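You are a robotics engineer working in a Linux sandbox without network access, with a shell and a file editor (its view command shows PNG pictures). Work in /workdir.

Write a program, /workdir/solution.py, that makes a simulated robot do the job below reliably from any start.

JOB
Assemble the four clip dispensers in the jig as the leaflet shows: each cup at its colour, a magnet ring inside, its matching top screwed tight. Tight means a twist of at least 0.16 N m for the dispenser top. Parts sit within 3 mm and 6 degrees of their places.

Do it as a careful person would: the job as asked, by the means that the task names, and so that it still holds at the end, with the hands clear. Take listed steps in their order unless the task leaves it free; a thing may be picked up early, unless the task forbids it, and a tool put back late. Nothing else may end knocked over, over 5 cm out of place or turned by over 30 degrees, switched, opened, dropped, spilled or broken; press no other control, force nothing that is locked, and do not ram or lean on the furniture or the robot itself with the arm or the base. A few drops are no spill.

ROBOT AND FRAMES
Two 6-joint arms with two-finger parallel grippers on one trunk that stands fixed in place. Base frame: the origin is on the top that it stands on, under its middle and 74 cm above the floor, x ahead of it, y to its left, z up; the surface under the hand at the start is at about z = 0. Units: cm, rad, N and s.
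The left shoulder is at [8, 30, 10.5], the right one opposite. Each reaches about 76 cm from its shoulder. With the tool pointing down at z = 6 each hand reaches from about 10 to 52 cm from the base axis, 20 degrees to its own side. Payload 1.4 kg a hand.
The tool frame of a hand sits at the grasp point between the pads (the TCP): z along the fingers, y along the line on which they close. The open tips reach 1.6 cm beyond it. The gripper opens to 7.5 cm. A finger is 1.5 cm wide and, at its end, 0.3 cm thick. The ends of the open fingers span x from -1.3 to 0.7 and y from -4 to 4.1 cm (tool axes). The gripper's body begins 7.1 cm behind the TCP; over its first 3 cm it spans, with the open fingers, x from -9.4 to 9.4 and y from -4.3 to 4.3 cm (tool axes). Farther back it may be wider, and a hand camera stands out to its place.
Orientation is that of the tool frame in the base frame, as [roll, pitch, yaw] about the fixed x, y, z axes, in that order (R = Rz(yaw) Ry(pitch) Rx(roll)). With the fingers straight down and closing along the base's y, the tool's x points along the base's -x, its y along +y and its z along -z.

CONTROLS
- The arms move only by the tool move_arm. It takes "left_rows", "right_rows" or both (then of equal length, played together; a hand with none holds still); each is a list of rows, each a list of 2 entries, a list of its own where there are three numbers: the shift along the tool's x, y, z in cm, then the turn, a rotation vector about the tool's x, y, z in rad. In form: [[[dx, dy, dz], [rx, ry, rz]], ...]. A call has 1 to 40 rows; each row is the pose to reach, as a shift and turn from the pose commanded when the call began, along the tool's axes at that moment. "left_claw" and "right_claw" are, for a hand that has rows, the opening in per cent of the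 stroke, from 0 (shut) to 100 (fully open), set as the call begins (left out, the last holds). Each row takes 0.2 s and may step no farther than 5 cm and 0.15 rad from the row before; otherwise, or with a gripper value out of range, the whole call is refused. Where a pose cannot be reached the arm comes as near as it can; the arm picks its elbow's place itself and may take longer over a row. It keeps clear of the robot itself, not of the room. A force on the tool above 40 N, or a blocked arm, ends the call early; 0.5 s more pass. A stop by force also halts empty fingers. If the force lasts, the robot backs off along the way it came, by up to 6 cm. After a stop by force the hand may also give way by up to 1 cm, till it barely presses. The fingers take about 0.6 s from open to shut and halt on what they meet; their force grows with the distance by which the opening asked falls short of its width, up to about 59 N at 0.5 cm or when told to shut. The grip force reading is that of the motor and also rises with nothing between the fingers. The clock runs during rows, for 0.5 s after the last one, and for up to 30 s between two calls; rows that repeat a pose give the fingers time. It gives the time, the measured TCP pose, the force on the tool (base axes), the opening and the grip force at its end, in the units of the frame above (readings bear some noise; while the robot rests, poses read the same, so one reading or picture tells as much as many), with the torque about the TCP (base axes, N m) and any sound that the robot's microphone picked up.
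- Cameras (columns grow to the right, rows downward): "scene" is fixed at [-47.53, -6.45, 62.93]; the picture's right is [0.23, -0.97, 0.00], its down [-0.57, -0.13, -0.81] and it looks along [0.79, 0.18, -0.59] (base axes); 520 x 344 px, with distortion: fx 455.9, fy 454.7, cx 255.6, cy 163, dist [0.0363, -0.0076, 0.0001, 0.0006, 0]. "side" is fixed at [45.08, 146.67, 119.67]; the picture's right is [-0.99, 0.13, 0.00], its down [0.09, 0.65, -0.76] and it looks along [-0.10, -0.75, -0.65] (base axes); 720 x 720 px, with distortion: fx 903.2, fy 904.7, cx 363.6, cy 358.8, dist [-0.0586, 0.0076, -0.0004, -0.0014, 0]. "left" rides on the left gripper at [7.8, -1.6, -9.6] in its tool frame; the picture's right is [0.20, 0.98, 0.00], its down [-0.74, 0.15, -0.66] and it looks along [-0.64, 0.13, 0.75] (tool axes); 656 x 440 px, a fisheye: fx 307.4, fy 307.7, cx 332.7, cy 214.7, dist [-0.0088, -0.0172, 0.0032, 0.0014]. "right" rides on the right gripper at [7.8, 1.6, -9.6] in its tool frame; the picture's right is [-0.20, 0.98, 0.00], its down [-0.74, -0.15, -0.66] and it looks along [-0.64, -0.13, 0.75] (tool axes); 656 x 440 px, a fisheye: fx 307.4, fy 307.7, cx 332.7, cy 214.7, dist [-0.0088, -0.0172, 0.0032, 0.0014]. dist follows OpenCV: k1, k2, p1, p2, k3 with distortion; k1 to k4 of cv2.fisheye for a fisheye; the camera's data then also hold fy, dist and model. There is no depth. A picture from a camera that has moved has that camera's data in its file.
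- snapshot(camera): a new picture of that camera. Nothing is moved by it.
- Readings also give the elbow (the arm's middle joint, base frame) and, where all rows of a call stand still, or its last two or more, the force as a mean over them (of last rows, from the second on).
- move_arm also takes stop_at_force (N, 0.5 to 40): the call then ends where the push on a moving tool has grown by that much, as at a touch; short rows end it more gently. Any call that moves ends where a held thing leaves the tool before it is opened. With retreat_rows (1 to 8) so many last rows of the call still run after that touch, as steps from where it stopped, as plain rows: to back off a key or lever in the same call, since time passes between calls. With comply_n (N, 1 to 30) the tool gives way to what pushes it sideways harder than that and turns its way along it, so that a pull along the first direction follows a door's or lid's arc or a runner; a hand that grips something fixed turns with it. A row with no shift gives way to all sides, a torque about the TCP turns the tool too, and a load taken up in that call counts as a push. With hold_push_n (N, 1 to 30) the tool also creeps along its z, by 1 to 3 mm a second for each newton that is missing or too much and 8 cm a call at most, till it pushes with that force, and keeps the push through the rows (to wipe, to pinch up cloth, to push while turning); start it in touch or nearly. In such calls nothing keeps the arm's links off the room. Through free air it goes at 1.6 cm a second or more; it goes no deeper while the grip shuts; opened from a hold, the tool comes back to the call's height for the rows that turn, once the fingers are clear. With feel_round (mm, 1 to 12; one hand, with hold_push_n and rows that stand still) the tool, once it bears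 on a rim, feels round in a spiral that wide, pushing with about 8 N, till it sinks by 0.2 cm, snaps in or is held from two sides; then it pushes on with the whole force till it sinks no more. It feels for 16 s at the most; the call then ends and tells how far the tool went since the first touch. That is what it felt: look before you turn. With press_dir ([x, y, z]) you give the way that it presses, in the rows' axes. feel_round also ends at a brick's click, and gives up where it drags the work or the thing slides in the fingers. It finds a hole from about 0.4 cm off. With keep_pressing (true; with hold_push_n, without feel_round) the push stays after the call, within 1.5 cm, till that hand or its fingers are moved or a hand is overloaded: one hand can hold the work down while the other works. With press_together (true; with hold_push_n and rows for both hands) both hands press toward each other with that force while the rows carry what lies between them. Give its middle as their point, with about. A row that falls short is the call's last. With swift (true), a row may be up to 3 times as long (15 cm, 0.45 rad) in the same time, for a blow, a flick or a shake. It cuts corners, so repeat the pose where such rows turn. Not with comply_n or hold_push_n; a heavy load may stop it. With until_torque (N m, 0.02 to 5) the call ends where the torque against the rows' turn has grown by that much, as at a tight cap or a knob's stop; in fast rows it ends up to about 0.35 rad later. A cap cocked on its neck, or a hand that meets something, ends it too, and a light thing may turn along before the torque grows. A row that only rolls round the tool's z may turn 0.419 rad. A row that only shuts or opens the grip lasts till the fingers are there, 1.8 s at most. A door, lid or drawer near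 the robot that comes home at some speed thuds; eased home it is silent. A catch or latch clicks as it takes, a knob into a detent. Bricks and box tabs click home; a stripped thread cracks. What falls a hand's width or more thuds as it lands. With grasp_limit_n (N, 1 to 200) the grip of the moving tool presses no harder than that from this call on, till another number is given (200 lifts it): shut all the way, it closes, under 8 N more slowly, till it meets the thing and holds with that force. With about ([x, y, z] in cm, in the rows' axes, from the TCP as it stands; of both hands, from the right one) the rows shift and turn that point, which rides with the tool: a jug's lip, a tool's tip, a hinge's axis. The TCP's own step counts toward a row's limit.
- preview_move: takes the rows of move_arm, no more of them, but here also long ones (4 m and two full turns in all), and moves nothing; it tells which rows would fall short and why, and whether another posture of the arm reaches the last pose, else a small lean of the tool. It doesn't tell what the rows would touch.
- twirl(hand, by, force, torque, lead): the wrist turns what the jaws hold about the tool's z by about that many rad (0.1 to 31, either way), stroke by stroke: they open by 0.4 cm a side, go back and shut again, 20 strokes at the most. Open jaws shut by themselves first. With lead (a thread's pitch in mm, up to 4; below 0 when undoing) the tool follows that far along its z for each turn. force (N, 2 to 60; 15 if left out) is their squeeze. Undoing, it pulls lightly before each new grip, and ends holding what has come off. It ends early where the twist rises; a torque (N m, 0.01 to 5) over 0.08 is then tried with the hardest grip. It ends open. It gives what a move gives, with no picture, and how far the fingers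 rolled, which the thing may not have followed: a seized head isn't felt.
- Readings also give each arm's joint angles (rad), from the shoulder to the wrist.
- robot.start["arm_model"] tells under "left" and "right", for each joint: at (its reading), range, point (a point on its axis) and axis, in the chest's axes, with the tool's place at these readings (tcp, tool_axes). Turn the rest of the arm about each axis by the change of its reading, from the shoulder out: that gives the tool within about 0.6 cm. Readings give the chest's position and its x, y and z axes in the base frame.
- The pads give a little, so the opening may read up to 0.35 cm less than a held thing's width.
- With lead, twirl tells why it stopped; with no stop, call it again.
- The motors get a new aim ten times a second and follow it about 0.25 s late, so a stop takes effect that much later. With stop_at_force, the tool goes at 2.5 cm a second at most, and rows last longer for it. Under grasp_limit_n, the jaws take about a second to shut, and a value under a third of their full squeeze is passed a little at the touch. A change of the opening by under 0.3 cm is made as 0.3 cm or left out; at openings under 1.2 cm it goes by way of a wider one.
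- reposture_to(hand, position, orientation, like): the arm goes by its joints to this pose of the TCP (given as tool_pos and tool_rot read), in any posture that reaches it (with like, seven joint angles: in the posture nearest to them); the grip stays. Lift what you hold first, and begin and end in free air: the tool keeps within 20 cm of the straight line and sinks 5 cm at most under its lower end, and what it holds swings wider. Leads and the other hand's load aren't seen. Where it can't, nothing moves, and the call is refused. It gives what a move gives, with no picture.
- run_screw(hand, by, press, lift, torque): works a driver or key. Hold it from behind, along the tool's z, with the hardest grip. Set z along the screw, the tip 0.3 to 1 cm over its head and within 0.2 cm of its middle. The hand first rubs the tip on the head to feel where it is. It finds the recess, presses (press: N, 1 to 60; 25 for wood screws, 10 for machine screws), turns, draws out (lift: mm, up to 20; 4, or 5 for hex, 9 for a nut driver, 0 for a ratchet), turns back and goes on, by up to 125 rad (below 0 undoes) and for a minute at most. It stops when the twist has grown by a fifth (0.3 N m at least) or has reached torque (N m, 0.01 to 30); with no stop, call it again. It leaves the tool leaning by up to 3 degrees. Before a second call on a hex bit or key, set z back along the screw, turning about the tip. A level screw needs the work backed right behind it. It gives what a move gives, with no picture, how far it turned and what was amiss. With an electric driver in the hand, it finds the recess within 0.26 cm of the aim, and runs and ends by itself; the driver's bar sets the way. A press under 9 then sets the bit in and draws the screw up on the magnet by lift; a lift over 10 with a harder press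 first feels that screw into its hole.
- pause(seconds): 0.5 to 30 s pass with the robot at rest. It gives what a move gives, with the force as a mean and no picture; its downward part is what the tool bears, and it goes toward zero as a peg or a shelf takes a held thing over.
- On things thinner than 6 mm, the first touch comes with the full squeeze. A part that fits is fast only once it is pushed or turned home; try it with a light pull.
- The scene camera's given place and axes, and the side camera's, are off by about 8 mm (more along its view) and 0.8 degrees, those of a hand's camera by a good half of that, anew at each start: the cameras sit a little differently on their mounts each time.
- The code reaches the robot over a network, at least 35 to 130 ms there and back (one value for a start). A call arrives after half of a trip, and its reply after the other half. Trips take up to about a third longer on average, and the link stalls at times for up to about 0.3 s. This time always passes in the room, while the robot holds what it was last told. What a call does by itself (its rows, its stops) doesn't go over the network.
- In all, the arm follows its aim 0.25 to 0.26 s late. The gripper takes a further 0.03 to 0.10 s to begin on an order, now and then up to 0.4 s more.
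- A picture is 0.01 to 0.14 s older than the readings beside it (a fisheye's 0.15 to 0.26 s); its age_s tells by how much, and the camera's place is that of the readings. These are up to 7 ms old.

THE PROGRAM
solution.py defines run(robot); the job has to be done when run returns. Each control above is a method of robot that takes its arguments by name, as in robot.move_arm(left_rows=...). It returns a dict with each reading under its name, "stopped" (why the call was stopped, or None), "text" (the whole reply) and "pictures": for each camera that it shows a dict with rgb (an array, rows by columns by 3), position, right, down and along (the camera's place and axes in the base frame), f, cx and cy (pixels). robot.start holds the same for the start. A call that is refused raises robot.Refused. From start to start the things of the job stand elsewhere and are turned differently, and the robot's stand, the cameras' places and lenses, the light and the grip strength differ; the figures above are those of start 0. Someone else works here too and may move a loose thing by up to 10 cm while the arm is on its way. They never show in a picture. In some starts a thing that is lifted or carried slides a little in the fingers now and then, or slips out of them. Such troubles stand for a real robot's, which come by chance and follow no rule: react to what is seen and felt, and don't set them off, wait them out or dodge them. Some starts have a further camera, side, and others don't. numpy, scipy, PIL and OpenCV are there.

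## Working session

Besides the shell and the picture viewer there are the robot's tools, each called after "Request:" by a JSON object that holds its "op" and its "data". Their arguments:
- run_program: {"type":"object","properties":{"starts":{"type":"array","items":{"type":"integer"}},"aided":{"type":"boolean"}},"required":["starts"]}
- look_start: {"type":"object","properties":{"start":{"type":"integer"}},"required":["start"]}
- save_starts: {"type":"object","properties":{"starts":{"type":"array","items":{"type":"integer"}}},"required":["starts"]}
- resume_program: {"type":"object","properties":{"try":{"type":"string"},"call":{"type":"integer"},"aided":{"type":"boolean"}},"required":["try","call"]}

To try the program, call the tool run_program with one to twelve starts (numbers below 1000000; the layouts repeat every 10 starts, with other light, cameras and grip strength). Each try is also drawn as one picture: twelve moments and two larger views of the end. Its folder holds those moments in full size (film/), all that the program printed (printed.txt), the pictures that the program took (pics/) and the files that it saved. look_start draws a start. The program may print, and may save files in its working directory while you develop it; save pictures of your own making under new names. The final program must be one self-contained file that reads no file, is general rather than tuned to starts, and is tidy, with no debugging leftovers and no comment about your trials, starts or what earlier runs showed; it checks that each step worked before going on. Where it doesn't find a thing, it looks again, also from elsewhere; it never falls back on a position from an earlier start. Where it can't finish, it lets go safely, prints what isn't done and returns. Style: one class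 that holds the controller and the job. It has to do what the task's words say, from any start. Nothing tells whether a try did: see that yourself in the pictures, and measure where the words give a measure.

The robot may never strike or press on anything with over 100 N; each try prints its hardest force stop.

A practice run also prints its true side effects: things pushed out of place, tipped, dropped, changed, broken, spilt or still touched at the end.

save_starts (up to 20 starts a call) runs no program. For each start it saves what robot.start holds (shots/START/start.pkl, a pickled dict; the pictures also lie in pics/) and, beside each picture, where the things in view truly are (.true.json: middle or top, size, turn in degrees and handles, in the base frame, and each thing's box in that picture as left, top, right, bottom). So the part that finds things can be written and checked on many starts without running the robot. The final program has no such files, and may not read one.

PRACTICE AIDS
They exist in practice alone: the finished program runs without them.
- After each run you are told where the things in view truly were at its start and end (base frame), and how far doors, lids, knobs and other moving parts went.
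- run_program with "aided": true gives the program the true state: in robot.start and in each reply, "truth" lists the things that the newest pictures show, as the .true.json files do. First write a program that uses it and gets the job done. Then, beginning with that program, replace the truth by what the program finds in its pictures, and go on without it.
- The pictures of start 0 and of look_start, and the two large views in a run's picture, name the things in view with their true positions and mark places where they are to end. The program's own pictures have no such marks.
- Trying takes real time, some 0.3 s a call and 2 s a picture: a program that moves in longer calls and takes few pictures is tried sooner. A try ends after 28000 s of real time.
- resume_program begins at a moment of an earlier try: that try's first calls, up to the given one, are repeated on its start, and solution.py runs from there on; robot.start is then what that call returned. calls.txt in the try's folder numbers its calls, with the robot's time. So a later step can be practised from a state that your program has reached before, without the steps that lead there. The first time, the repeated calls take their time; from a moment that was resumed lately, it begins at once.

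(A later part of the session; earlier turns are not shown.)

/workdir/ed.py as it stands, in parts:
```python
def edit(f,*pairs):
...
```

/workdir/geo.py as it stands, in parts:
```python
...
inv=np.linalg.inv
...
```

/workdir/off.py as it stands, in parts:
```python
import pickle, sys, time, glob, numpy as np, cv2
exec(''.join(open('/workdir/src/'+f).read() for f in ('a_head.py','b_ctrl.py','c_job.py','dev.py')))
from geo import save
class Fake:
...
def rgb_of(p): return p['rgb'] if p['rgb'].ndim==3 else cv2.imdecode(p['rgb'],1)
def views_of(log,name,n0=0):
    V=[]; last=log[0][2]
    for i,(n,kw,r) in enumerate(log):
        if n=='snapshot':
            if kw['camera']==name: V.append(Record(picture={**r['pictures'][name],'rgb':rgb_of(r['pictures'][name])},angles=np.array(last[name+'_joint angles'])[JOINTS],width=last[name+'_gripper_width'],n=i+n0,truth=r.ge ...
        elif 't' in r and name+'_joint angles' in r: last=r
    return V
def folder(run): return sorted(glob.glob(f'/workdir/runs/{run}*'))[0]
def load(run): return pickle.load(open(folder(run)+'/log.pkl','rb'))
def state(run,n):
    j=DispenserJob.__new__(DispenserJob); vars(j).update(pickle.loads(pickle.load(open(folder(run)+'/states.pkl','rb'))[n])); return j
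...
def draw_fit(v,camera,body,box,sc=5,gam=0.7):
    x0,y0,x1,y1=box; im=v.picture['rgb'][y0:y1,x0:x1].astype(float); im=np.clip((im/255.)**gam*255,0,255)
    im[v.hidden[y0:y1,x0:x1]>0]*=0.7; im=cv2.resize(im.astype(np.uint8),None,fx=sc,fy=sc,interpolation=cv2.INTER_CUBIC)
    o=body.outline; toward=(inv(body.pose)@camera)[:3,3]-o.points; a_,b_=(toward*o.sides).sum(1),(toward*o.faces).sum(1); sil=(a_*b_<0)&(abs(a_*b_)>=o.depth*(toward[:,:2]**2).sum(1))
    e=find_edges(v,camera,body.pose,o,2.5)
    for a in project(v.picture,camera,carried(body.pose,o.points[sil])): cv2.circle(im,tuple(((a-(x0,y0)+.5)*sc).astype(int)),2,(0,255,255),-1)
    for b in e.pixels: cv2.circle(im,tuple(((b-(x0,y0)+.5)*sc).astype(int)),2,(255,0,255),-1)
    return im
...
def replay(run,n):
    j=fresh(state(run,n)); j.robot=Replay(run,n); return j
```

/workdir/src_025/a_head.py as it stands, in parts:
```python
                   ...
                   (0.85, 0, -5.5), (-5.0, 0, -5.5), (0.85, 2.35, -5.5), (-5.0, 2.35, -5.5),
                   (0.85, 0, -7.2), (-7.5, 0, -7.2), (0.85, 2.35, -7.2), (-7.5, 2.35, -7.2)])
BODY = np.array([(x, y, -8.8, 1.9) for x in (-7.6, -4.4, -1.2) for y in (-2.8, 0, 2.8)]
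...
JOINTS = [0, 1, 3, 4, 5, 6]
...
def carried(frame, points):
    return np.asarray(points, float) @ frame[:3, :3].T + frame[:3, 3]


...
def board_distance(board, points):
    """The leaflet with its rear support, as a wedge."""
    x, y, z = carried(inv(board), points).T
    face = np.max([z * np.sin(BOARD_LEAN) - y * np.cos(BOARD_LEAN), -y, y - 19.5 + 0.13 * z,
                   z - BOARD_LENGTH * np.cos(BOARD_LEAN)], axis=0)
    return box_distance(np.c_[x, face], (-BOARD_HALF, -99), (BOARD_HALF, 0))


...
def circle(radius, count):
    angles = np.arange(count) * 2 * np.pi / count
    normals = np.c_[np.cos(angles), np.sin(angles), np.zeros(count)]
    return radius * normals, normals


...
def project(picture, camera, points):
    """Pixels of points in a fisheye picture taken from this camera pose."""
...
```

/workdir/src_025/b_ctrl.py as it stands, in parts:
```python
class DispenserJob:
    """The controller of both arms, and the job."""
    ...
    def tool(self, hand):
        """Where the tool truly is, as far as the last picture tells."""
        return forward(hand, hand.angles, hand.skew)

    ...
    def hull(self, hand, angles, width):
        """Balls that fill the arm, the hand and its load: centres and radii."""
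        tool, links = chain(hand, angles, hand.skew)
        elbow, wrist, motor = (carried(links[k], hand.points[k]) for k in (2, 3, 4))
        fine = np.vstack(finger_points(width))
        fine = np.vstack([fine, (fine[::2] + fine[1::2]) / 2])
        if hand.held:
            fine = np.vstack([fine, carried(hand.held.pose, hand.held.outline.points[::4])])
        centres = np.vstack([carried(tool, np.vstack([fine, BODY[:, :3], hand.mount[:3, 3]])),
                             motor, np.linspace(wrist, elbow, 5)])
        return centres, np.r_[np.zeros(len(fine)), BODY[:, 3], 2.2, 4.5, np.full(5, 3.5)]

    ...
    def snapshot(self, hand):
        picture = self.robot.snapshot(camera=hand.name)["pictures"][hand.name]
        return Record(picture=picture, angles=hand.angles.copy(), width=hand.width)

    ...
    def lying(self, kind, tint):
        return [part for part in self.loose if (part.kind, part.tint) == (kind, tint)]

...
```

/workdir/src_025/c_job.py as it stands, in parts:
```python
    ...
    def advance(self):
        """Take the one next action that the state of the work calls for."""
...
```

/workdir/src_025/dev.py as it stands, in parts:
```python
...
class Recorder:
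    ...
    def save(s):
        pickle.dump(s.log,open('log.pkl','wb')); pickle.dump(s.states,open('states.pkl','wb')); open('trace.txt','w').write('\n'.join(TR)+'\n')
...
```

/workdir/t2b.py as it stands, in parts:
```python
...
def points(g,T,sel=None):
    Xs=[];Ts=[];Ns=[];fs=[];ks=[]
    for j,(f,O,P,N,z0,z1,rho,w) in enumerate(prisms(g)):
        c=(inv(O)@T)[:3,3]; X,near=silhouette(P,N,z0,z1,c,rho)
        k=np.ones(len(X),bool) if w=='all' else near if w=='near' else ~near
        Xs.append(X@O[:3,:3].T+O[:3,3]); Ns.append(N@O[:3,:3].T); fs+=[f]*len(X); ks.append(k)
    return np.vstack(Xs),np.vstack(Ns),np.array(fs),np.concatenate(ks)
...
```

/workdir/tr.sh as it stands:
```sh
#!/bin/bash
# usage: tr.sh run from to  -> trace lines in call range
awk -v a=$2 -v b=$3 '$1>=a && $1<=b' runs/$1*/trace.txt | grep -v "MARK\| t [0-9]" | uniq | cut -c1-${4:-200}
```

```bash
cd /workdir && ./tr.sh 025_start123 146 170 150; ./tr.sh 025_start128 138 152 150;  ./tr.sh 025_start128 436 446 260 | grep -v "held \["; python3 - <<'EOF'
from off import *
L=load('025_start123')
last=None
for i,(n,kw,r) in enumerate(L):
    for t in (r.get('truth') or []):
        if t['name']=='leaflet' and t['centre'][1]<20 and t['centre']!=last: print(i,t['centre']); last=t['centre']
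EOF
```

```text
148   look 131/0.96 cb52/0.87 cr55/0.92 [ 0.09  0.01  0.04 -0.04 -0.09 -0.05]
148  placed True 55/0.92 [-0.08  0.02  0.    0.   -0.   -0.  ]
148    TRUTH c[46.3,19.4,3.8]/0 c[40.0,13.1,3.8]/0 c[27.2,0.3,3.8]/0
148 PICK left cup green [71.23 23.56] yaw -29.63 tilt 51.57 room 0.65 cost 7.27
148 travel left [67.66 25.59  6.57] 58 short -0.20 zmax 10.27
151   look 0/0.00 cg40/0.62 [-0.03  0.24  0.68 -0.43 -0.13  0.07]
153   look 0/0.00 cg46/0.61 [-0.01 -0.12  0.05  0.74  0.33 -0.04]
153  line_up 0 miss [ 0.3   0.06 -0.03 -0.79 -0.6  -0.9 ] h 1.08 rest tilt 1.61 [ 0.    1.17  0.   -0.86 -0.04 -1.18]
155   look 0/0.00 cg49/0.64 [ 0.   -0.05 -0.17 -0.06  0.31 -0.01]
155  line_up 1 miss [-0.06 -0.01  0.01 -1.5   0.68  0.  ] h 1.37 rest tilt 1.44 [0.   1.19 0.   0.2  0.   0.2 ]
157   look 0/0.00 cg48/0.65 [ 0.05 -0.04  0.1  -0.07 -0.31  0.  ]
157  line_up 2 miss [-0.29  0.18  0.02  0.02  0.82  0.17] h 1.70 rest tilt 0.60 [ 0.    1.24  0.    1.14  0.53 -0.29]
159   look 0/0.00 cg44/0.58 [ 0.02 -0.06 -0.02 -0.04  0.63  0.  ]
159  line_up 3 miss [-0.22  0.19  0.02 -0.   -0.09  0.79] h 1.33 rest tilt 0.88 [0.   0.96 0.   0.88 0.74 0.39]
161   look 0/0.00 cg41/0.53 [ 0.01  0.08 -0.01 -0.09 -0.24  0.  ]
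161  line_up 4 miss [ 0.06  0.13 -0.01  0.29 -0.04 -0.04] h 0.85 rest tilt 0.33 [ 0.    0.77  0.   -0.07  0.36 -0.44]
163   look 0/0.00  [-0.03  0.04  0.13  0.08 -1.22  0.01]
163 TROUBLE the cup is not between the fingers
168   look 0/0.00 cg53/0.68 [ 0.02 -0.06 -0.04  0.36  0.15 -0.  ]
168    TRUTH c[46.3,19.4,3.8]/0 c[40.0,13.1,3.8]/0 c[27.2,0.3,3.8]/0
168 PICK left cup green [71.53 23.07] yaw -29.65 tilt 51.57 room 0.64 cost 8.24
168 travel left [67.97 25.1   6.57] 15 short -0.20 zmax 7.49
170   look 0/0.00 cg36/0.56 [ 0.06  0.03 -0.16 -0.85  0.56  0.01]
138   load 58 0.81 [ 0.03 -0.01 -0.03  0.23  0.03  0.31] 1
138   look 155/0.99 rb35/1.00 rb27/0.96 cr45/0.76 [ 0.03  0.01 -0.06  0.23  0.1   0.05]
138      held [0.37 0.09 3.79] true-est [ 0.09 -0.02 -0.07] tilt 1
138  line_up 1 miss [-0.07 -0.06  0.   -0.08 -0.41  0.37] h 0.47 rest tilt 0.61 [ 0.    0.78  0.    0.03 -0.2   0.41]
140   load 60 0.83 [ 0.    0.01 -0.01 -0.16  0.    0.13] 1
140   look 155/0.98 rb36/0.97 rb27/0.96 cr46/0.78 [ 0.03  0.02  0.07 -0.   -0.17  0.  ]
140      held [0.37 0.1  3.79] true-est [ 0.07 -0.04 -0.07] tilt 1
140  line_up 2 miss [ 0.    0.02  0.    0.04 -0.48  0.25] h 0.47 rest tilt 0.44 [0.   0.78 0.   0.03 0.13 0.24]
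142   load 30 0.65 [ 0.08 -0.06 -0.04  0.62  0.45 -0.08] 1
142   look 153/0.99 rb40/0.91 rb21/1.00 cr48/0.84 [-0.02 -0.04 -0.01 -0.11  0.11 -0.01]
142      held [0.43 0.05 3.79] true-est [ 0.13 -0.05 -0.03] tilt 2
142  load at [33.67  6.5   1.03] 2.34 [-1.7, 1.2, -0.4]
145   look 164/0.99 rb34/1.00 cr45/0.76 cy50/0.83 [-0.08 -0.03 -0.01  0.06  0.03 -0.01]
145  placed True 54/0.90 [-0.05  0.    0.   -0.   -0.   -0.  ]
145    TRUTH c[46.3,19.5,3.8]/0 c[40.0,13.1,3.8]/0 c[33.6,6.7,3.8]/0 c[27.3,0.3,3.8]/0
145 PICK left ring black [31.19 16.17] yaw -28.81 tilt 6.88 room 1.31 cost 0.00
145 travel left [30.48 16.56  6.89] 18 short -0.18 zmax 10.24
147   look 202/1.00 rb53/0.98 rb50/0.91 rb48/0.96 [-0.11 -0.3   0.11 -0.28 -0.14 -0.26]
149   look 174/1.00 rb41/0.98 rb48/0.89 cy40/0.71 [-0.01 -0.03 -0.07 -0.08 -0.04 -0.03]
149 TROUBLE the ring is not between the fingers
436   preview right hand would fall short: row 1, 2, 3 (row 1: the arm wou
437   preview left hand would fall short: row 3 (row 3: the arm would meet
438   preview every row is in reach
438 PICK left top red [ 10.55 -18.18] yaw -114.60 tilt 29.22 room 1.19 cost 3.99
438 travel left [ 11.83 -15.4    6.22] 18 short -0.01 zmax 11.91
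440   look 0/0.00 tr61/0.92 [ 0.18  0.13 -0.54  1.1  -0.69  0.01]
441 STOP None | t: 845.1 left_tool_pos: [9.89, -17.79, 3.26] left_tool_rot: [3.131, 0.562, 1.136] left_wrist_force: [0.3, 1.6, -0.1] left_ft_torque: [0.04, -0.04, 0.0] left_gripper_width: 6.48 left_gripper_force: 0.1 left_joint angles: [1.435, 0.545, 0.0, 1.54
442 TROUBLE the left arm was stopped: out of reach
0 [53.7, -2.9, 13.3]
434 [54.0, -2.7, 13.3]
438 [54.0, -2.6, 13.3]
440 [54.2, -2.5, 13.3]
```

```bash
cd /workdir && ./tr.sh 025_start123 430 446 150 | grep -v "held \["; python3 - <<'EOF'
from off import *
L=load('025_start123'); j=state('025_start123',430)
print([i for i,(n,kw,r) in enumerate(L) if any(t['name']=='leaflet' and t['centre'][1]<20 for t in (r.get('truth') or []))][-30:])
h=j.right
for i in range(430,446):
    r=L[i][2]
    if 'right_joint angles' in r and L[i][0]!='snapshot':
        a=np.array(r['right_joint angles'])[JOINTS]; P,R=j.hull(h,a,r['right_gripper_width']); d=board_distance(j.board,P)-R; k=d.argmin()
        print(i,L[i][0],r['right_tool_pos'],r['right_wrist_force'],round(d[k],1),k,len(P),carried(inv(j.board),P[k]),R[k])
EOF
```

```text
430   preview left hand would fall short: row 2 (row 2: joint 4 at its end
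430 PICK right top red [ 27.18 -18.52] yaw 58.46 tilt 6.88 room 1.19 cost 2.81
430 travel left [28. 36. 16.] 14 short -0.89 zmax 15.85
431 travel right [ 26.73 -19.26   6.99] 32 short -0.11 zmax 23.00
433   look 32/0.82 ty29/0.88 tr60/0.88 [-0.08 -0.34 -0.32 -0.32 -0.12 -0.42]
435   look 21/0.95 tr63/0.93 [ 0.09  0.03  0.01 -0.54  0.36  0.22]
435  line_up 0 miss [ 0.25  0.37 -0.14  0.77 -0.77 -0.37] h 1.02 rest tilt 0.50 [ 0.    2.71  0.   -1.1  -0.53  0.48]
437   look 24/0.96 tr58/0.87 [-0.02 -0.07  0.02 -0.01  0.14  0.07]
437  line_up 1 miss [ 0.28  0.02 -0.09 -0.32 -1.06 -0.16] h 0.99 rest tilt 0.52 [ 0.    2.64  0.   -0.69  0.45  0.08]
439   look 23/0.88 tr62/0.93 [ 0.03  0.16 -0.02  0.19 -0.14 -0.  ]
439  line_up 2 miss [ 0.2  -0.04 -0.05 -0.42 -0.78  0.04] h 0.97 rest tilt 0.38 [ 0.    2.56  0.   -0.4   0.44 -0.13]
441   look 20/1.00 tr59/0.88 [ 0.07  0.03  0.05 -0.17 -0.04 -0.06]
441  at grasp [ 0.16 -0.08 -0.22 -0.59 -0.5   0.03]
443   look 20/1.00 tr61/0.91 [-0.02  0.02 -0.08  0.18  0.03 -0.07]
443  at grasp [ 0.13 -0.11 -0.14 -0.77 -0.54  0.09]
444  closed 4.60 35.70
446   load 48 0.89 [-0.06 -0.06  0.07  0.25 -0.43 -0.03] 1
446   look 30/0.88 ty15/0.94 [-0.17 -0.03 -0.1   0.35 -0.42 -0.02]
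446    TRUTH c[46.3,19.5,3.8]/0 r[39.9,13.1,6.8]/0 c[40.0,13.1,3.8]/0 r[33.6,6.7,6.8]/0 c[33.6,6.7,3.8]/0 r[27.2,0.3,6.8]/0 c[27.2,0.3,3.8]/0 r[46.3,1
446 SET DOWN [17.61 -9.53] 60.45
446 travel right [17.49 -9.72  3.65] 18 short -0.06 zmax 5.23Traceback (most recent call last):
  File "<stdin>", line 2, in <module>
  File "/workdir/off.py", line 17, in state
    j=DispenserJob.__new__(DispenserJob); vars(j).update(pickle.loads(pickle.load(open(folder(run)+'/states.pkl','rb'))[n])); return j
                                                                      ~~~~~~~~~~~~~~~~~~~~~~~~~~~~~~~~~~~~~~~~~~~~~~~~~^^^
KeyError: 430
```

```bash
cd /workdir && ls runs/025_start123/film | head -20; python3 - <<'EOF'
from off import *
L=load('025_start123')
V={v.n:v for v in views_of(L,'right')}; print(sorted(V)[-10:])
V2={v.n:v for v in views_of(load('025_start128'),'left')}
V3={v.n:v for v in views_of(L,'left')}
ims=[V[434].picture['rgb'],V[438].picture['rgb'],V2[149].picture['rgb'],V3[163].picture['rgb']]
save('v/a.png',np.vstack([np.hstack(ims[:2]),np.hstack(ims[2:])]))
EOF
```

```text
00_0s.png
01_54s.png
02_84s.png
03_130s.png
04_192s.png
05_280s.png
06_351s.png
07_495s.png
08_683s.png
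09_893s.png
10_997s.png
11_1140s.png
[18, 433, 435, 437, 439, 441, 443, 446, 448, 452]Traceback (most recent call last):
  File "<stdin>", line 6, in <module>
KeyError: 434
```

View /workdir/v/a.png

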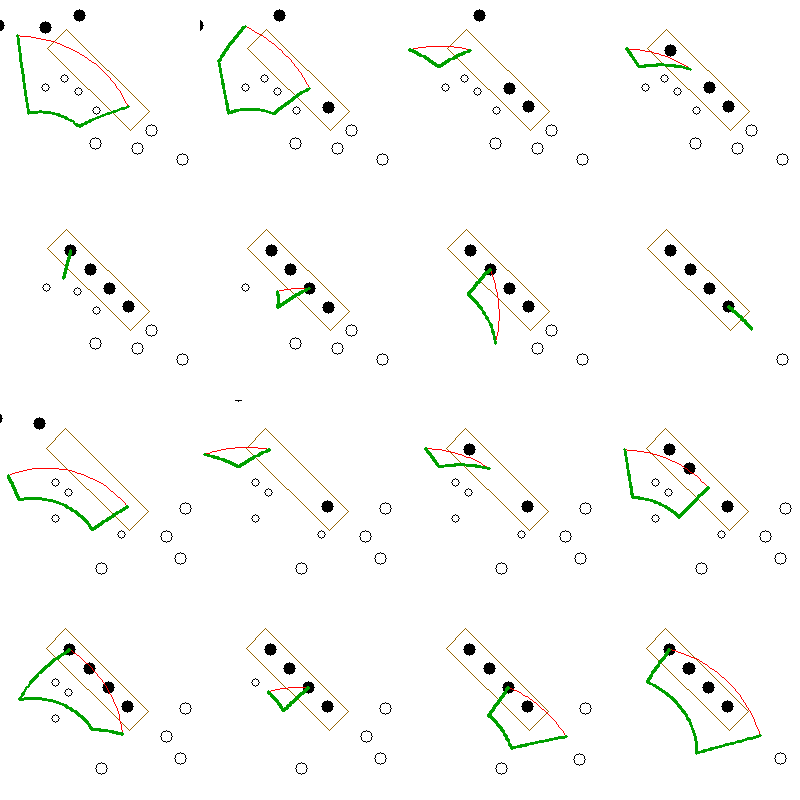

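```bash
cd /workdir && python3 - <<'EOF'
from off import *
L=load('025_start123'); S=sorted(pickle.load(open(folder('025_start123')+'/states.pkl','rb'))); j=state('025_start123',446)
h=j.right; h.held=None
for i in range(430,448):
    r=L[i][2]
    if 'right_joint angles' in r and L[i][0]!='snapshot':
        a=np.array(r['right_joint angles'])[JOINTS]; P,R=j.hull(h,a,r['right_gripper_width']); d=board_distance(j.board,P)-R; k=d.argmin()
        print(i,r['right_tool_pos'],r['right_wrist_force'],round(d[k],1),k,len(P),carried(inv(j.board),P[k]),R[k])
V={v.n:v for v in views_of(L,'right')}
V2={v.n:v for v in views_of(load('025_start128'),'left')}
V3={v.n:v for v in views_of(L,'left')}
ims=[V[433].picture['rgb'],V[441].picture['rgb'],V2[149].picture['rgb'],V3[163].picture['rgb']]
save('v/a.png',np.vstack([np.hstack(ims[:2]),np.hstack(ims[2:])]))
EOF
```

```text
431 [24.23, -35.37, 14.89] [-1.1, 0.2, -0.1] 15.3 47 93 [31.47 27.85 21.76] 0.0
432 [25.61, -19.39, 6.95] [0.3, -0.9, 0.0] 2.6 72 93 [25.45 12.79 16.31] 1.9
434 [26.07, -18.51, 3.15] [-0.5, -0.2, -0.2] 2.1 72 93 [24.95 12.16 12.77] 1.9
436 [26.09, -18.1, 3.11] [-0.8, -0.3, 0.3] 1.9 72 93 [24.81 12.   12.79] 1.9
438 [26.15, -18.13, 3.13] [-0.8, 0.1, -0.1] 1.9 72 93 [24.77 12.06 12.8 ] 1.9
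440 [25.84, -18.24, 2.34] [-0.5, -0.3, 0.4] 1.7 87 93 [27.25 11.6  20.1 ] 4.5
442 [25.83, -18.23, 2.34] [-0.4, -0.4, 0.3] 1.7 87 93 [27.25 11.6  20.1 ] 4.5
444 [25.82, -18.22, 2.34] [0.1, -0.3, 0.9] 1.7 87 93 [27.25 11.6  20.1 ] 4.5
445 [25.72, -18.4, 4.0] [1.0, 0.2, 0.0] 2.1 87 93 [27.56 11.72 21.8 ] 4.5
447 [16.73, -10.0, 4.06] [0.2, 1.0, 0.9] 8.5 23 93 [28.19  1.49 11.7 ] 0.0
```

View /workdir/v/a.png

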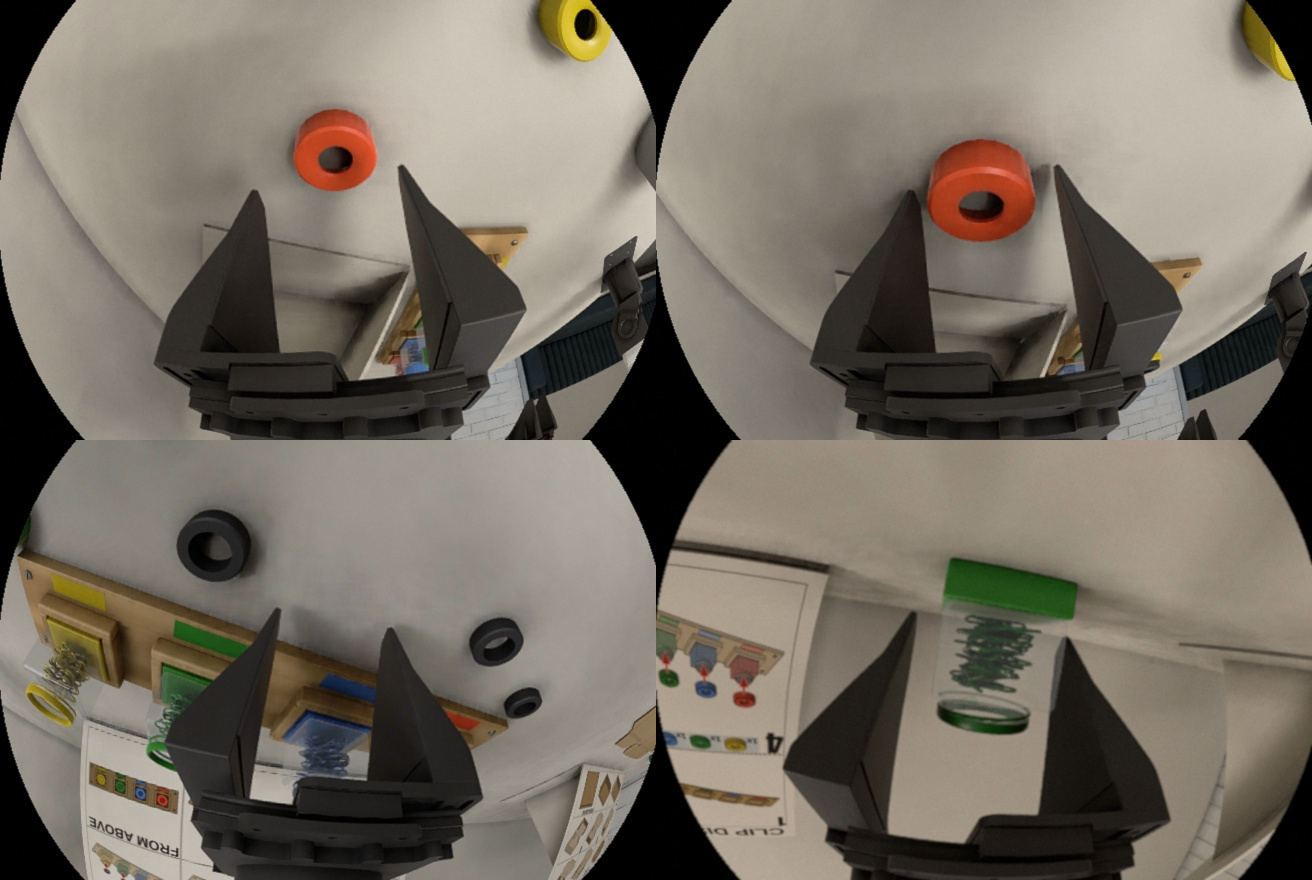

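```bash
cd /workdir && python3 - <<'EOF'
from off import *
L=load('025_start123')
print([(i,L[i][2].get('t')) for i in (431,432,434,436,438,440,444,447)])
print([t for t in L[0][2]['truth'] if t['name']=='leaflet'], list(L[0][2]['pictures']))
EOF
cat > src/exp9.py <<'EOF'
def run(robot):
    out={}
    for c in ('scene','side','left'):
        try: r=robot.snapshot(camera=c); out[c]=r['pictures'][c]; out['truth']=r.get('truth')
        except robot.Refused: pass
    pickle.dump(out,open('o.pkl','wb'))
EOF
./mk exp9; grep -n "" runs/025_start123/calls.txt | sed -n '438,441p' | cut -c1-100
```

```text
[(431, 821.0), (432, 829.6), (434, 832.4), (436, 834.1), (438, 835.7), (440, 838.6), (444, 842.5), (447, 849.9)]
[{'name': 'leaflet', 'centre': [53.7, -2.9, 13.3], 'size': [42.0, 19.3, 26.5], 'yaw': -154.0, 'tilt': 0, 'foot_top_z': [0.0, 26.5]}] ['scene', 'right', 'left', 'side']
438:438 835.7 s move_arm
439:439 835.8 s snapshot
440:440 838.6 s move_arm
441:441 838.7 s snapshot
```

View /workdir/runs/025_start123/film/09_893s.png

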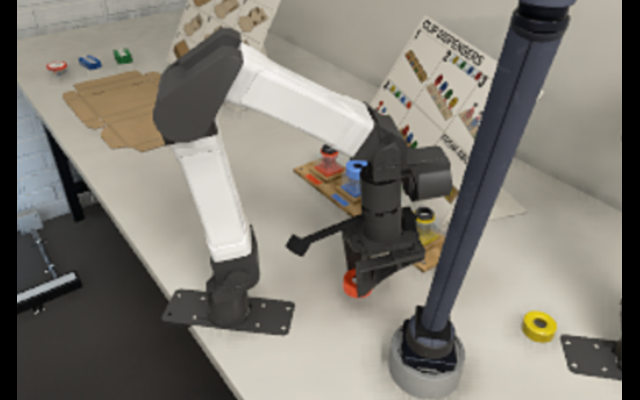

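```bash
cd /workdir && ./mk full; cat > t61.py <<'EOF'
from off import *
def pin(p,P):
    R=np.array([p['right'],p['down'],p['along']]); q=(np.asarray(P)-p['position'])@R.T
    return np.c_[p['cx']+p['f']*q[:,0]/q[:,2],p['cy']+p['f']*q[:,1]/q[:,2]],p['f']/q[:,2]
ims=[]
def panel(j,h,a,w,p,sc,half):
    im=rgb_of(p); P,R=j.hull(h,a,w); px,k=pin(p,P); c=px[-6].astype(int)+(0,10)
    if not(half<c[0]<im.shape[1]-half and half<c[1]<im.shape[0]-half): return
    x0,y0=c-half; im=cv2.resize(im[y0:y0+2*half,x0:x0+2*half],None,fx=sc,fy=sc,interpolation=cv2.INTER_CUBIC); im=(255*(im/255.)**.6).astype(np.uint8)
    for i,(q,r,kk) in enumerate(zip(px,R,k)):
        cv2.circle(im,tuple(((q-(x0,y0)+.5)*sc).astype(int)),max(1,int(r*kk*sc)),(255,0,0) if i==len(P)-6 else (0,255,255),1)
    ims.append(cv2.resize(im,(400,400)))
for s in (0,1,3):
    st=pickle.load(open(f'shots/{s}/start.pkl','rb')); j=DispenserJob(Fake(st))
    if 'side' in st['pictures']:
        for h in (j.left,j.right): panel(j,h,h.angles,7.5,st['pictures']['side'],3,int(100 if h is j.left else 75))
ims=ims[:3]
for run in ('024_start110','024_start112'):
  L=load(run); S=sorted(pickle.load(open(folder(run)+'/states.pkl','rb')))
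  for i,(n,kw,r) in enumerate(L):
    if n=='snapshot' and kw['camera']=='scene' and len(ims)<9:
        j=state(run,max(s for s in S if s<=i)); h=j.left; h.held=None; h.skew=np.eye(4); panel(j,h,np.array(L[i-1][2]['left_joint angles'])[JOINTS],4,r['pictures']['scene'],3,70)
while len(ims)%3: ims.append(ims[0]*0)
save('v/a.png',np.vstack([np.hstack(ims[i:i+3]) for i in range(0,len(ims),3)]))
h=j.left; print(h.points,h.axes,h.tool,h.reference)
EOF
python3 t61.py
```

```text
[[ 6.   29.99  6.4 ]
 [ 8.   29.97 10.49]
 [19.18 29.85 34.41]
 [44.27 29.6  37.05]
 [48.18 29.56 29.64]
 [44.22 29.57 26.12]] [[ 0.    0.   -1.  ]
 [ 0.01  1.    0.  ]
 [ 0.01  1.    0.  ]
 [ 0.01  1.    0.  ]
 [ 1.   -0.01 -0.  ]
 [ 0.    0.01  1.  ]] [[-1.   -0.01 -0.   39.76]
 [-0.01  1.   -0.01 29.4 ]
 [ 0.   -0.01 -1.   13.04]
 [ 0.    0.    0.    1.  ]] [0.01 0.44 1.27 1.44 1.56 0.02]
```

View /workdir/v/a.png

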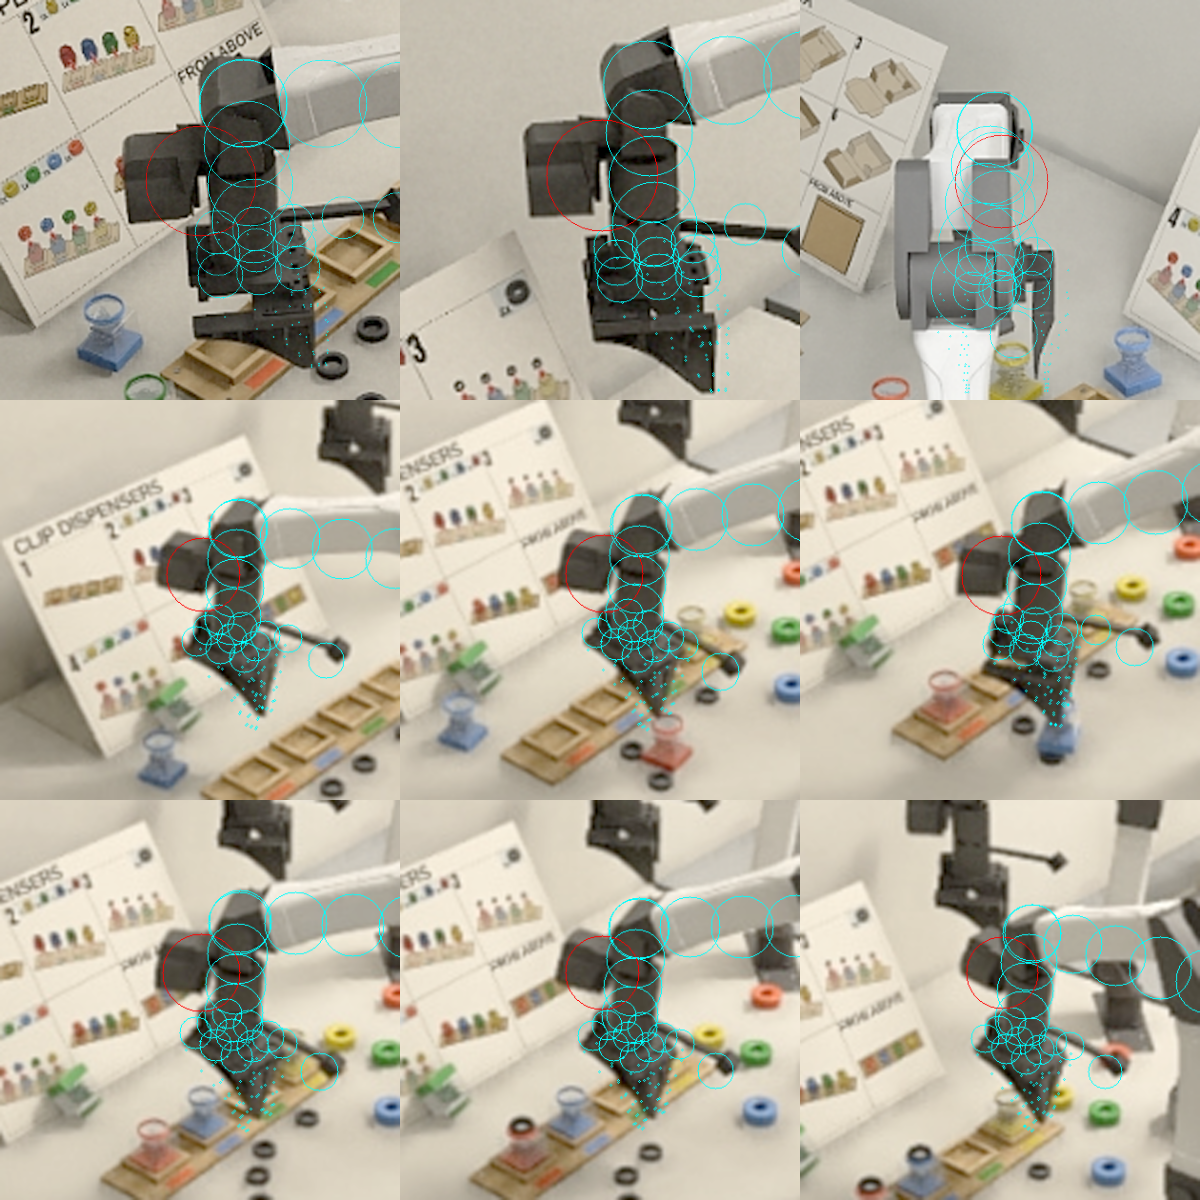

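```bash
cd /workdir && cat t43.py | head -30; python3 t43.py > v/before.txt 2>&1; cat > p2.py <<'EOF'
from ed import edit
edit('b_ctrl.py',
"""        elbow, wrist, motor = (carried(links[k], hand.points[k]) for k in (2, 3, 4))
""", """        elbow, wrist = (carried(links[k], hand.points[k]) for k in (2, 3))
        motor = carried(links[4], hand.points[4] + 2.8 * hand.axes[4])
""",
"""BODY[:, :3], hand.mount[:3, 3]])),""", """BODY[:, :3], hand.mount[:3, 3] - hand.mount[:3, 2]])),""",
"BODY[:, 3], 2.2, 4.5,", "BODY[:, 3], 2.4, 4.5,")
edit('a_head.py',
"""(0.85, 2.35, -7.2), (-7.5, 2.35, -7.2)])""", """(0.85, 2.35, -7.2), (-7.5, 2.35, -7.2),
                   (0.85, 0, -7.3), (-9.3, 0, -7.3), (0.85, 2.35, -7.3), (-9.3, 2.35, -7.3)])""")
EOF
PYTHONPATH=. python3 p2.py; python3 t43.py > v/after.txt 2>&1; diff v/before.txt v/after.txt | cut -c1-220 | head -30; python3 - <<'EOF'
from off import *
j=state('025_start123',446); print(j.right.points[3:],j.right.axes[4])
EOF
```

```text
from t30 import *
DispenserJob.barred=lambda *a: False
for s in range(10):
    j=world(s); out=[]; t0=time.time(); j.left.ready=j.right.ready=True
    for kind in ('cup','ring','top'):
        n=0
        while [p for p in j.loose if p.kind==kind]:
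            P=[p for p in j.loose if p.kind==kind]; g=j.best_grasp([j.left,j.right],P,RELAY_TILTS)
            if g is None: out.append('FAIL'+str([p.pose[:2,3] for p in P])); j.loose=[p for p in j.loose if p.kind!=kind]; break
            j.forget(g.part)
            if g.cost>1.2:
                h=g.hand; h.angles=j.posture(h,g.tool); h.held=new_part(kind,'red',j.seat_in_hand(h,g.part)); t1=time.time()
                try: sp=j.free_spot(h)[:2,3].round()
                except Trouble: sp='NONE'
                h.held=None
                out.append(f'{kind[0]}{g.hand.name[0]}{g.part.pose[:2,3].round()} t{deg(g.tilt):.0f} w{deg(g.yaw-j.bearing(g.hand,g.part.pose)):.0f} r{g.room:.1f}>{sp}{time.time()-t1:.0f}s|'.replace('.]',']').replace('. ',' '))
            if kind=='cup': j.placed['cup',n]=new_part('cup','red',j.pocket(n)); n+=1
    print(s,''.join(out),round(time.time()-t0,1))
1,4c1,4
< 0 cl[55 44] t14 w18 r3.0>[47 40]0s|cl[58 16] t44 w71 r2.7>[47 34]0s|tl[  9 -18] t29 w-15 r1.2>[ 14 -10]0s| 1.1
< 1 cl[55 16] t14 w-41 r2.7>[47 34]0s|cl[64 37] t37 w19 r2.9>[47 37]0s|tr[ 25 -17] t7 w0 r1.4>[ 17 -10]0s| 0.6
< 2 cl[54 44] t14 w-45 r3.0>[47 40]0s|cl[64 27] t52 w-56 r1.1>[47 37]0s|tr[ 25 -22] t7 w0 r1.4>[ 17 -10]0s| 0.7
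< 3 cl[55 30] t14 w26 r2.7>[47 34]0s|cl[57 44] t22 w18 r2.9>[47 40]0s|cl[71 23] t52 w-25 r1.1>[47 34]0s|tl[7 9] t7 w90 r1.0>[13  8]0s|tr[ 26 -19] t14 w0 r1.3>[ 17 -10]0s|tl[ 10 -17] t22 w-15 r1.2>[ 14 -10]0s| 1.4
---
> 0 cl[55 44] t14 w18 r3.0>[47 40]0s|cl[58 16] t22 w-19 r1.0>[47 34]0s|tl[  9 -18] t29 w-15 r1.2>[ 14 -10]0s| 1.0
> 1 cl[55 16] t14 w-41 r3.0>[47 34]0s|cl[64 37] t37 w19 r2.9>[47 37]0s|tr[ 25 -17] t7 w0 r1.4>[ 17 -10]0s| 0.6
> 2 cl[54 44] t14 w-45 r3.0>[47 40]0s|cl[64 27] t52 w-56 r0.9>[47 37]0s|tr[ 25 -22] t7 w0 r1.4>[ 17 -10]0s| 0.7
> 3 cl[55 30] t14 w26 r2.8>[47 34]0s|cl[57 44] t22 w18 r2.9>[47 40]0s|cl[71 23] t52 w-25 r0.8>[47 34]0s|tl[7 9] t7 w90 r1.0>[13  8]0s|tr[ 26 -19] t7 w0 r1.4>[ 17 -10]0s|tl[ 10 -17] t22 w-15 r1.2>[ 14 -10]0s| 1.3
7c7
< 6 cl[55 28] t14 w12 r3.0>[47 34]0s|cl[58 40] t22 w-7 r2.9>[47 40]0s|cl[65 32] t44 w-44 r2.7>[47 34]0s|tl[ 6 10] t7 w90 r1.0>[13  8]0s|tr[ 20 -26] t7 w-45 r1.4>[ 17 -10]0s| 0.9
---
> 6 cl[55 28] t14 w12 r3.0>[47 34]0s|cl[58 40] t22 w-7 r2.9>[47 40]0s|cl[65 32] t44 w-44 r2.6>[47 34]0s|tl[ 6 10] t7 w90 r1.0>[13  8]0s|tr[ 20 -26] t7 w-45 r1.4>[ 17 -10]0s| 0.9
9c9
< 8 cl[57 27] t14 w17 r2.6>[47 37]0s|cl[65 37] t37 w14 r2.9>[47 37]0s|tl[ 8 -7] t7 w90 r0.5>[14 -7]0s|tl[ 10 -18] t29 w-15 r1.2>[ 14 -10]0s| 1.9
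---
> 8 cl[57 27] t14 w17 r2.8>[47 37]0s|cl[65 37] t37 w14 r2.9>[47 37]0s|tl[ 8 -7] t7 w90 r0.5>[14 -7]0s|tl[ 10 -18] t29 w-15 r1.2>[ 14 -10]0s| 1.9
[[ 43.43 -22.15  36.55]
 [ 47.26 -21.35  29.13]
 [ 43.37 -22.13  25.62]] [-0.98 -0.21  0.01]
```

```bash
cd /workdir && sed -i 's/hand.points\[4\] + 2.8 \* hand.axes\[4\]/hand.points[4] + 2.8 * hand.side * hand.axes[4]/' src/b_ctrl.py && python3 t43.py > v/after2.txt 2>&1; diff v/after.txt v/after2.txt | grep '^>' | cut -c1-260; python3 - <<'EOF'
from off import *
j=replay('025_start123',148); ims=[]
o=j.register
def reg(h,v):
    o(h,v); p=j.lying('cup','green')[0]; cam=v.tool@v.mount; c=project(v.picture,cam,carried(p.pose,(0,0,2.9))).astype(int)
    ims.append(draw_fit(v,cam,p,(c[0]-95,c[1]-105,c[0]+95,c[1]+105),3))
j.register=reg
try: j.advance()
except Exception as e: print(e)
print(len(ims)); save('v/a.png',np.hstack([ims[2],ims[-1]]))
EOF
```

```text
> 2 cl[54 44] t14 w-45 r3.0>[47 40]0s|cl[64 27] t52 w-56 r0.9>[47 37]0s|tr[ 25 -22] t7 w0 r1.4>[ 17 -10]0s| 0.6
> 3 cl[55 30] t14 w26 r2.8>[47 34]0s|cl[57 44] t22 w18 r2.9>[47 40]0s|cl[71 23] t52 w-25 r0.8>[47 34]0s|tl[7 9] t7 w90 r1.0>[13  8]0s|tl[ 26 -19] t22 w0 r1.2>[ 17 -10]0s|tl[ 10 -17] t22 w-15 r1.2>[ 14 -10]0s| 1.5
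> 4 cl[59 20] t22 w39 r2.9>[47 37]0s|tr[ 17 -21] t7 w-45 r1.4>[ 17 -10]0s|tr[10  2] t-15 w-15 r1.4>[14  4]0s| 1.0
> 6 cl[55 28] t14 w12 r3.0>[47 34]0s|cl[58 40] t22 w-7 r2.9>[47 40]0s|cl[65 32] t44 w-44 r2.6>[47 34]0s|tl[ 6 10] t7 w90 r1.0>[13  8]0s|tr[ 20 -26] t7 w-45 r1.4>[ 17 -10]0s| 0.8
> 8 cl[57 27] t14 w17 r2.8>[47 37]0s|cl[65 37] t37 w14 r2.9>[47 37]0s|tl[ 8 -7] t7 w90 r0.5>[14 -7]0s|tl[ 10 -18] t29 w-15 r1.2>[ 14 -10]0s| 1.8
the cup is not between the fingers
7
```

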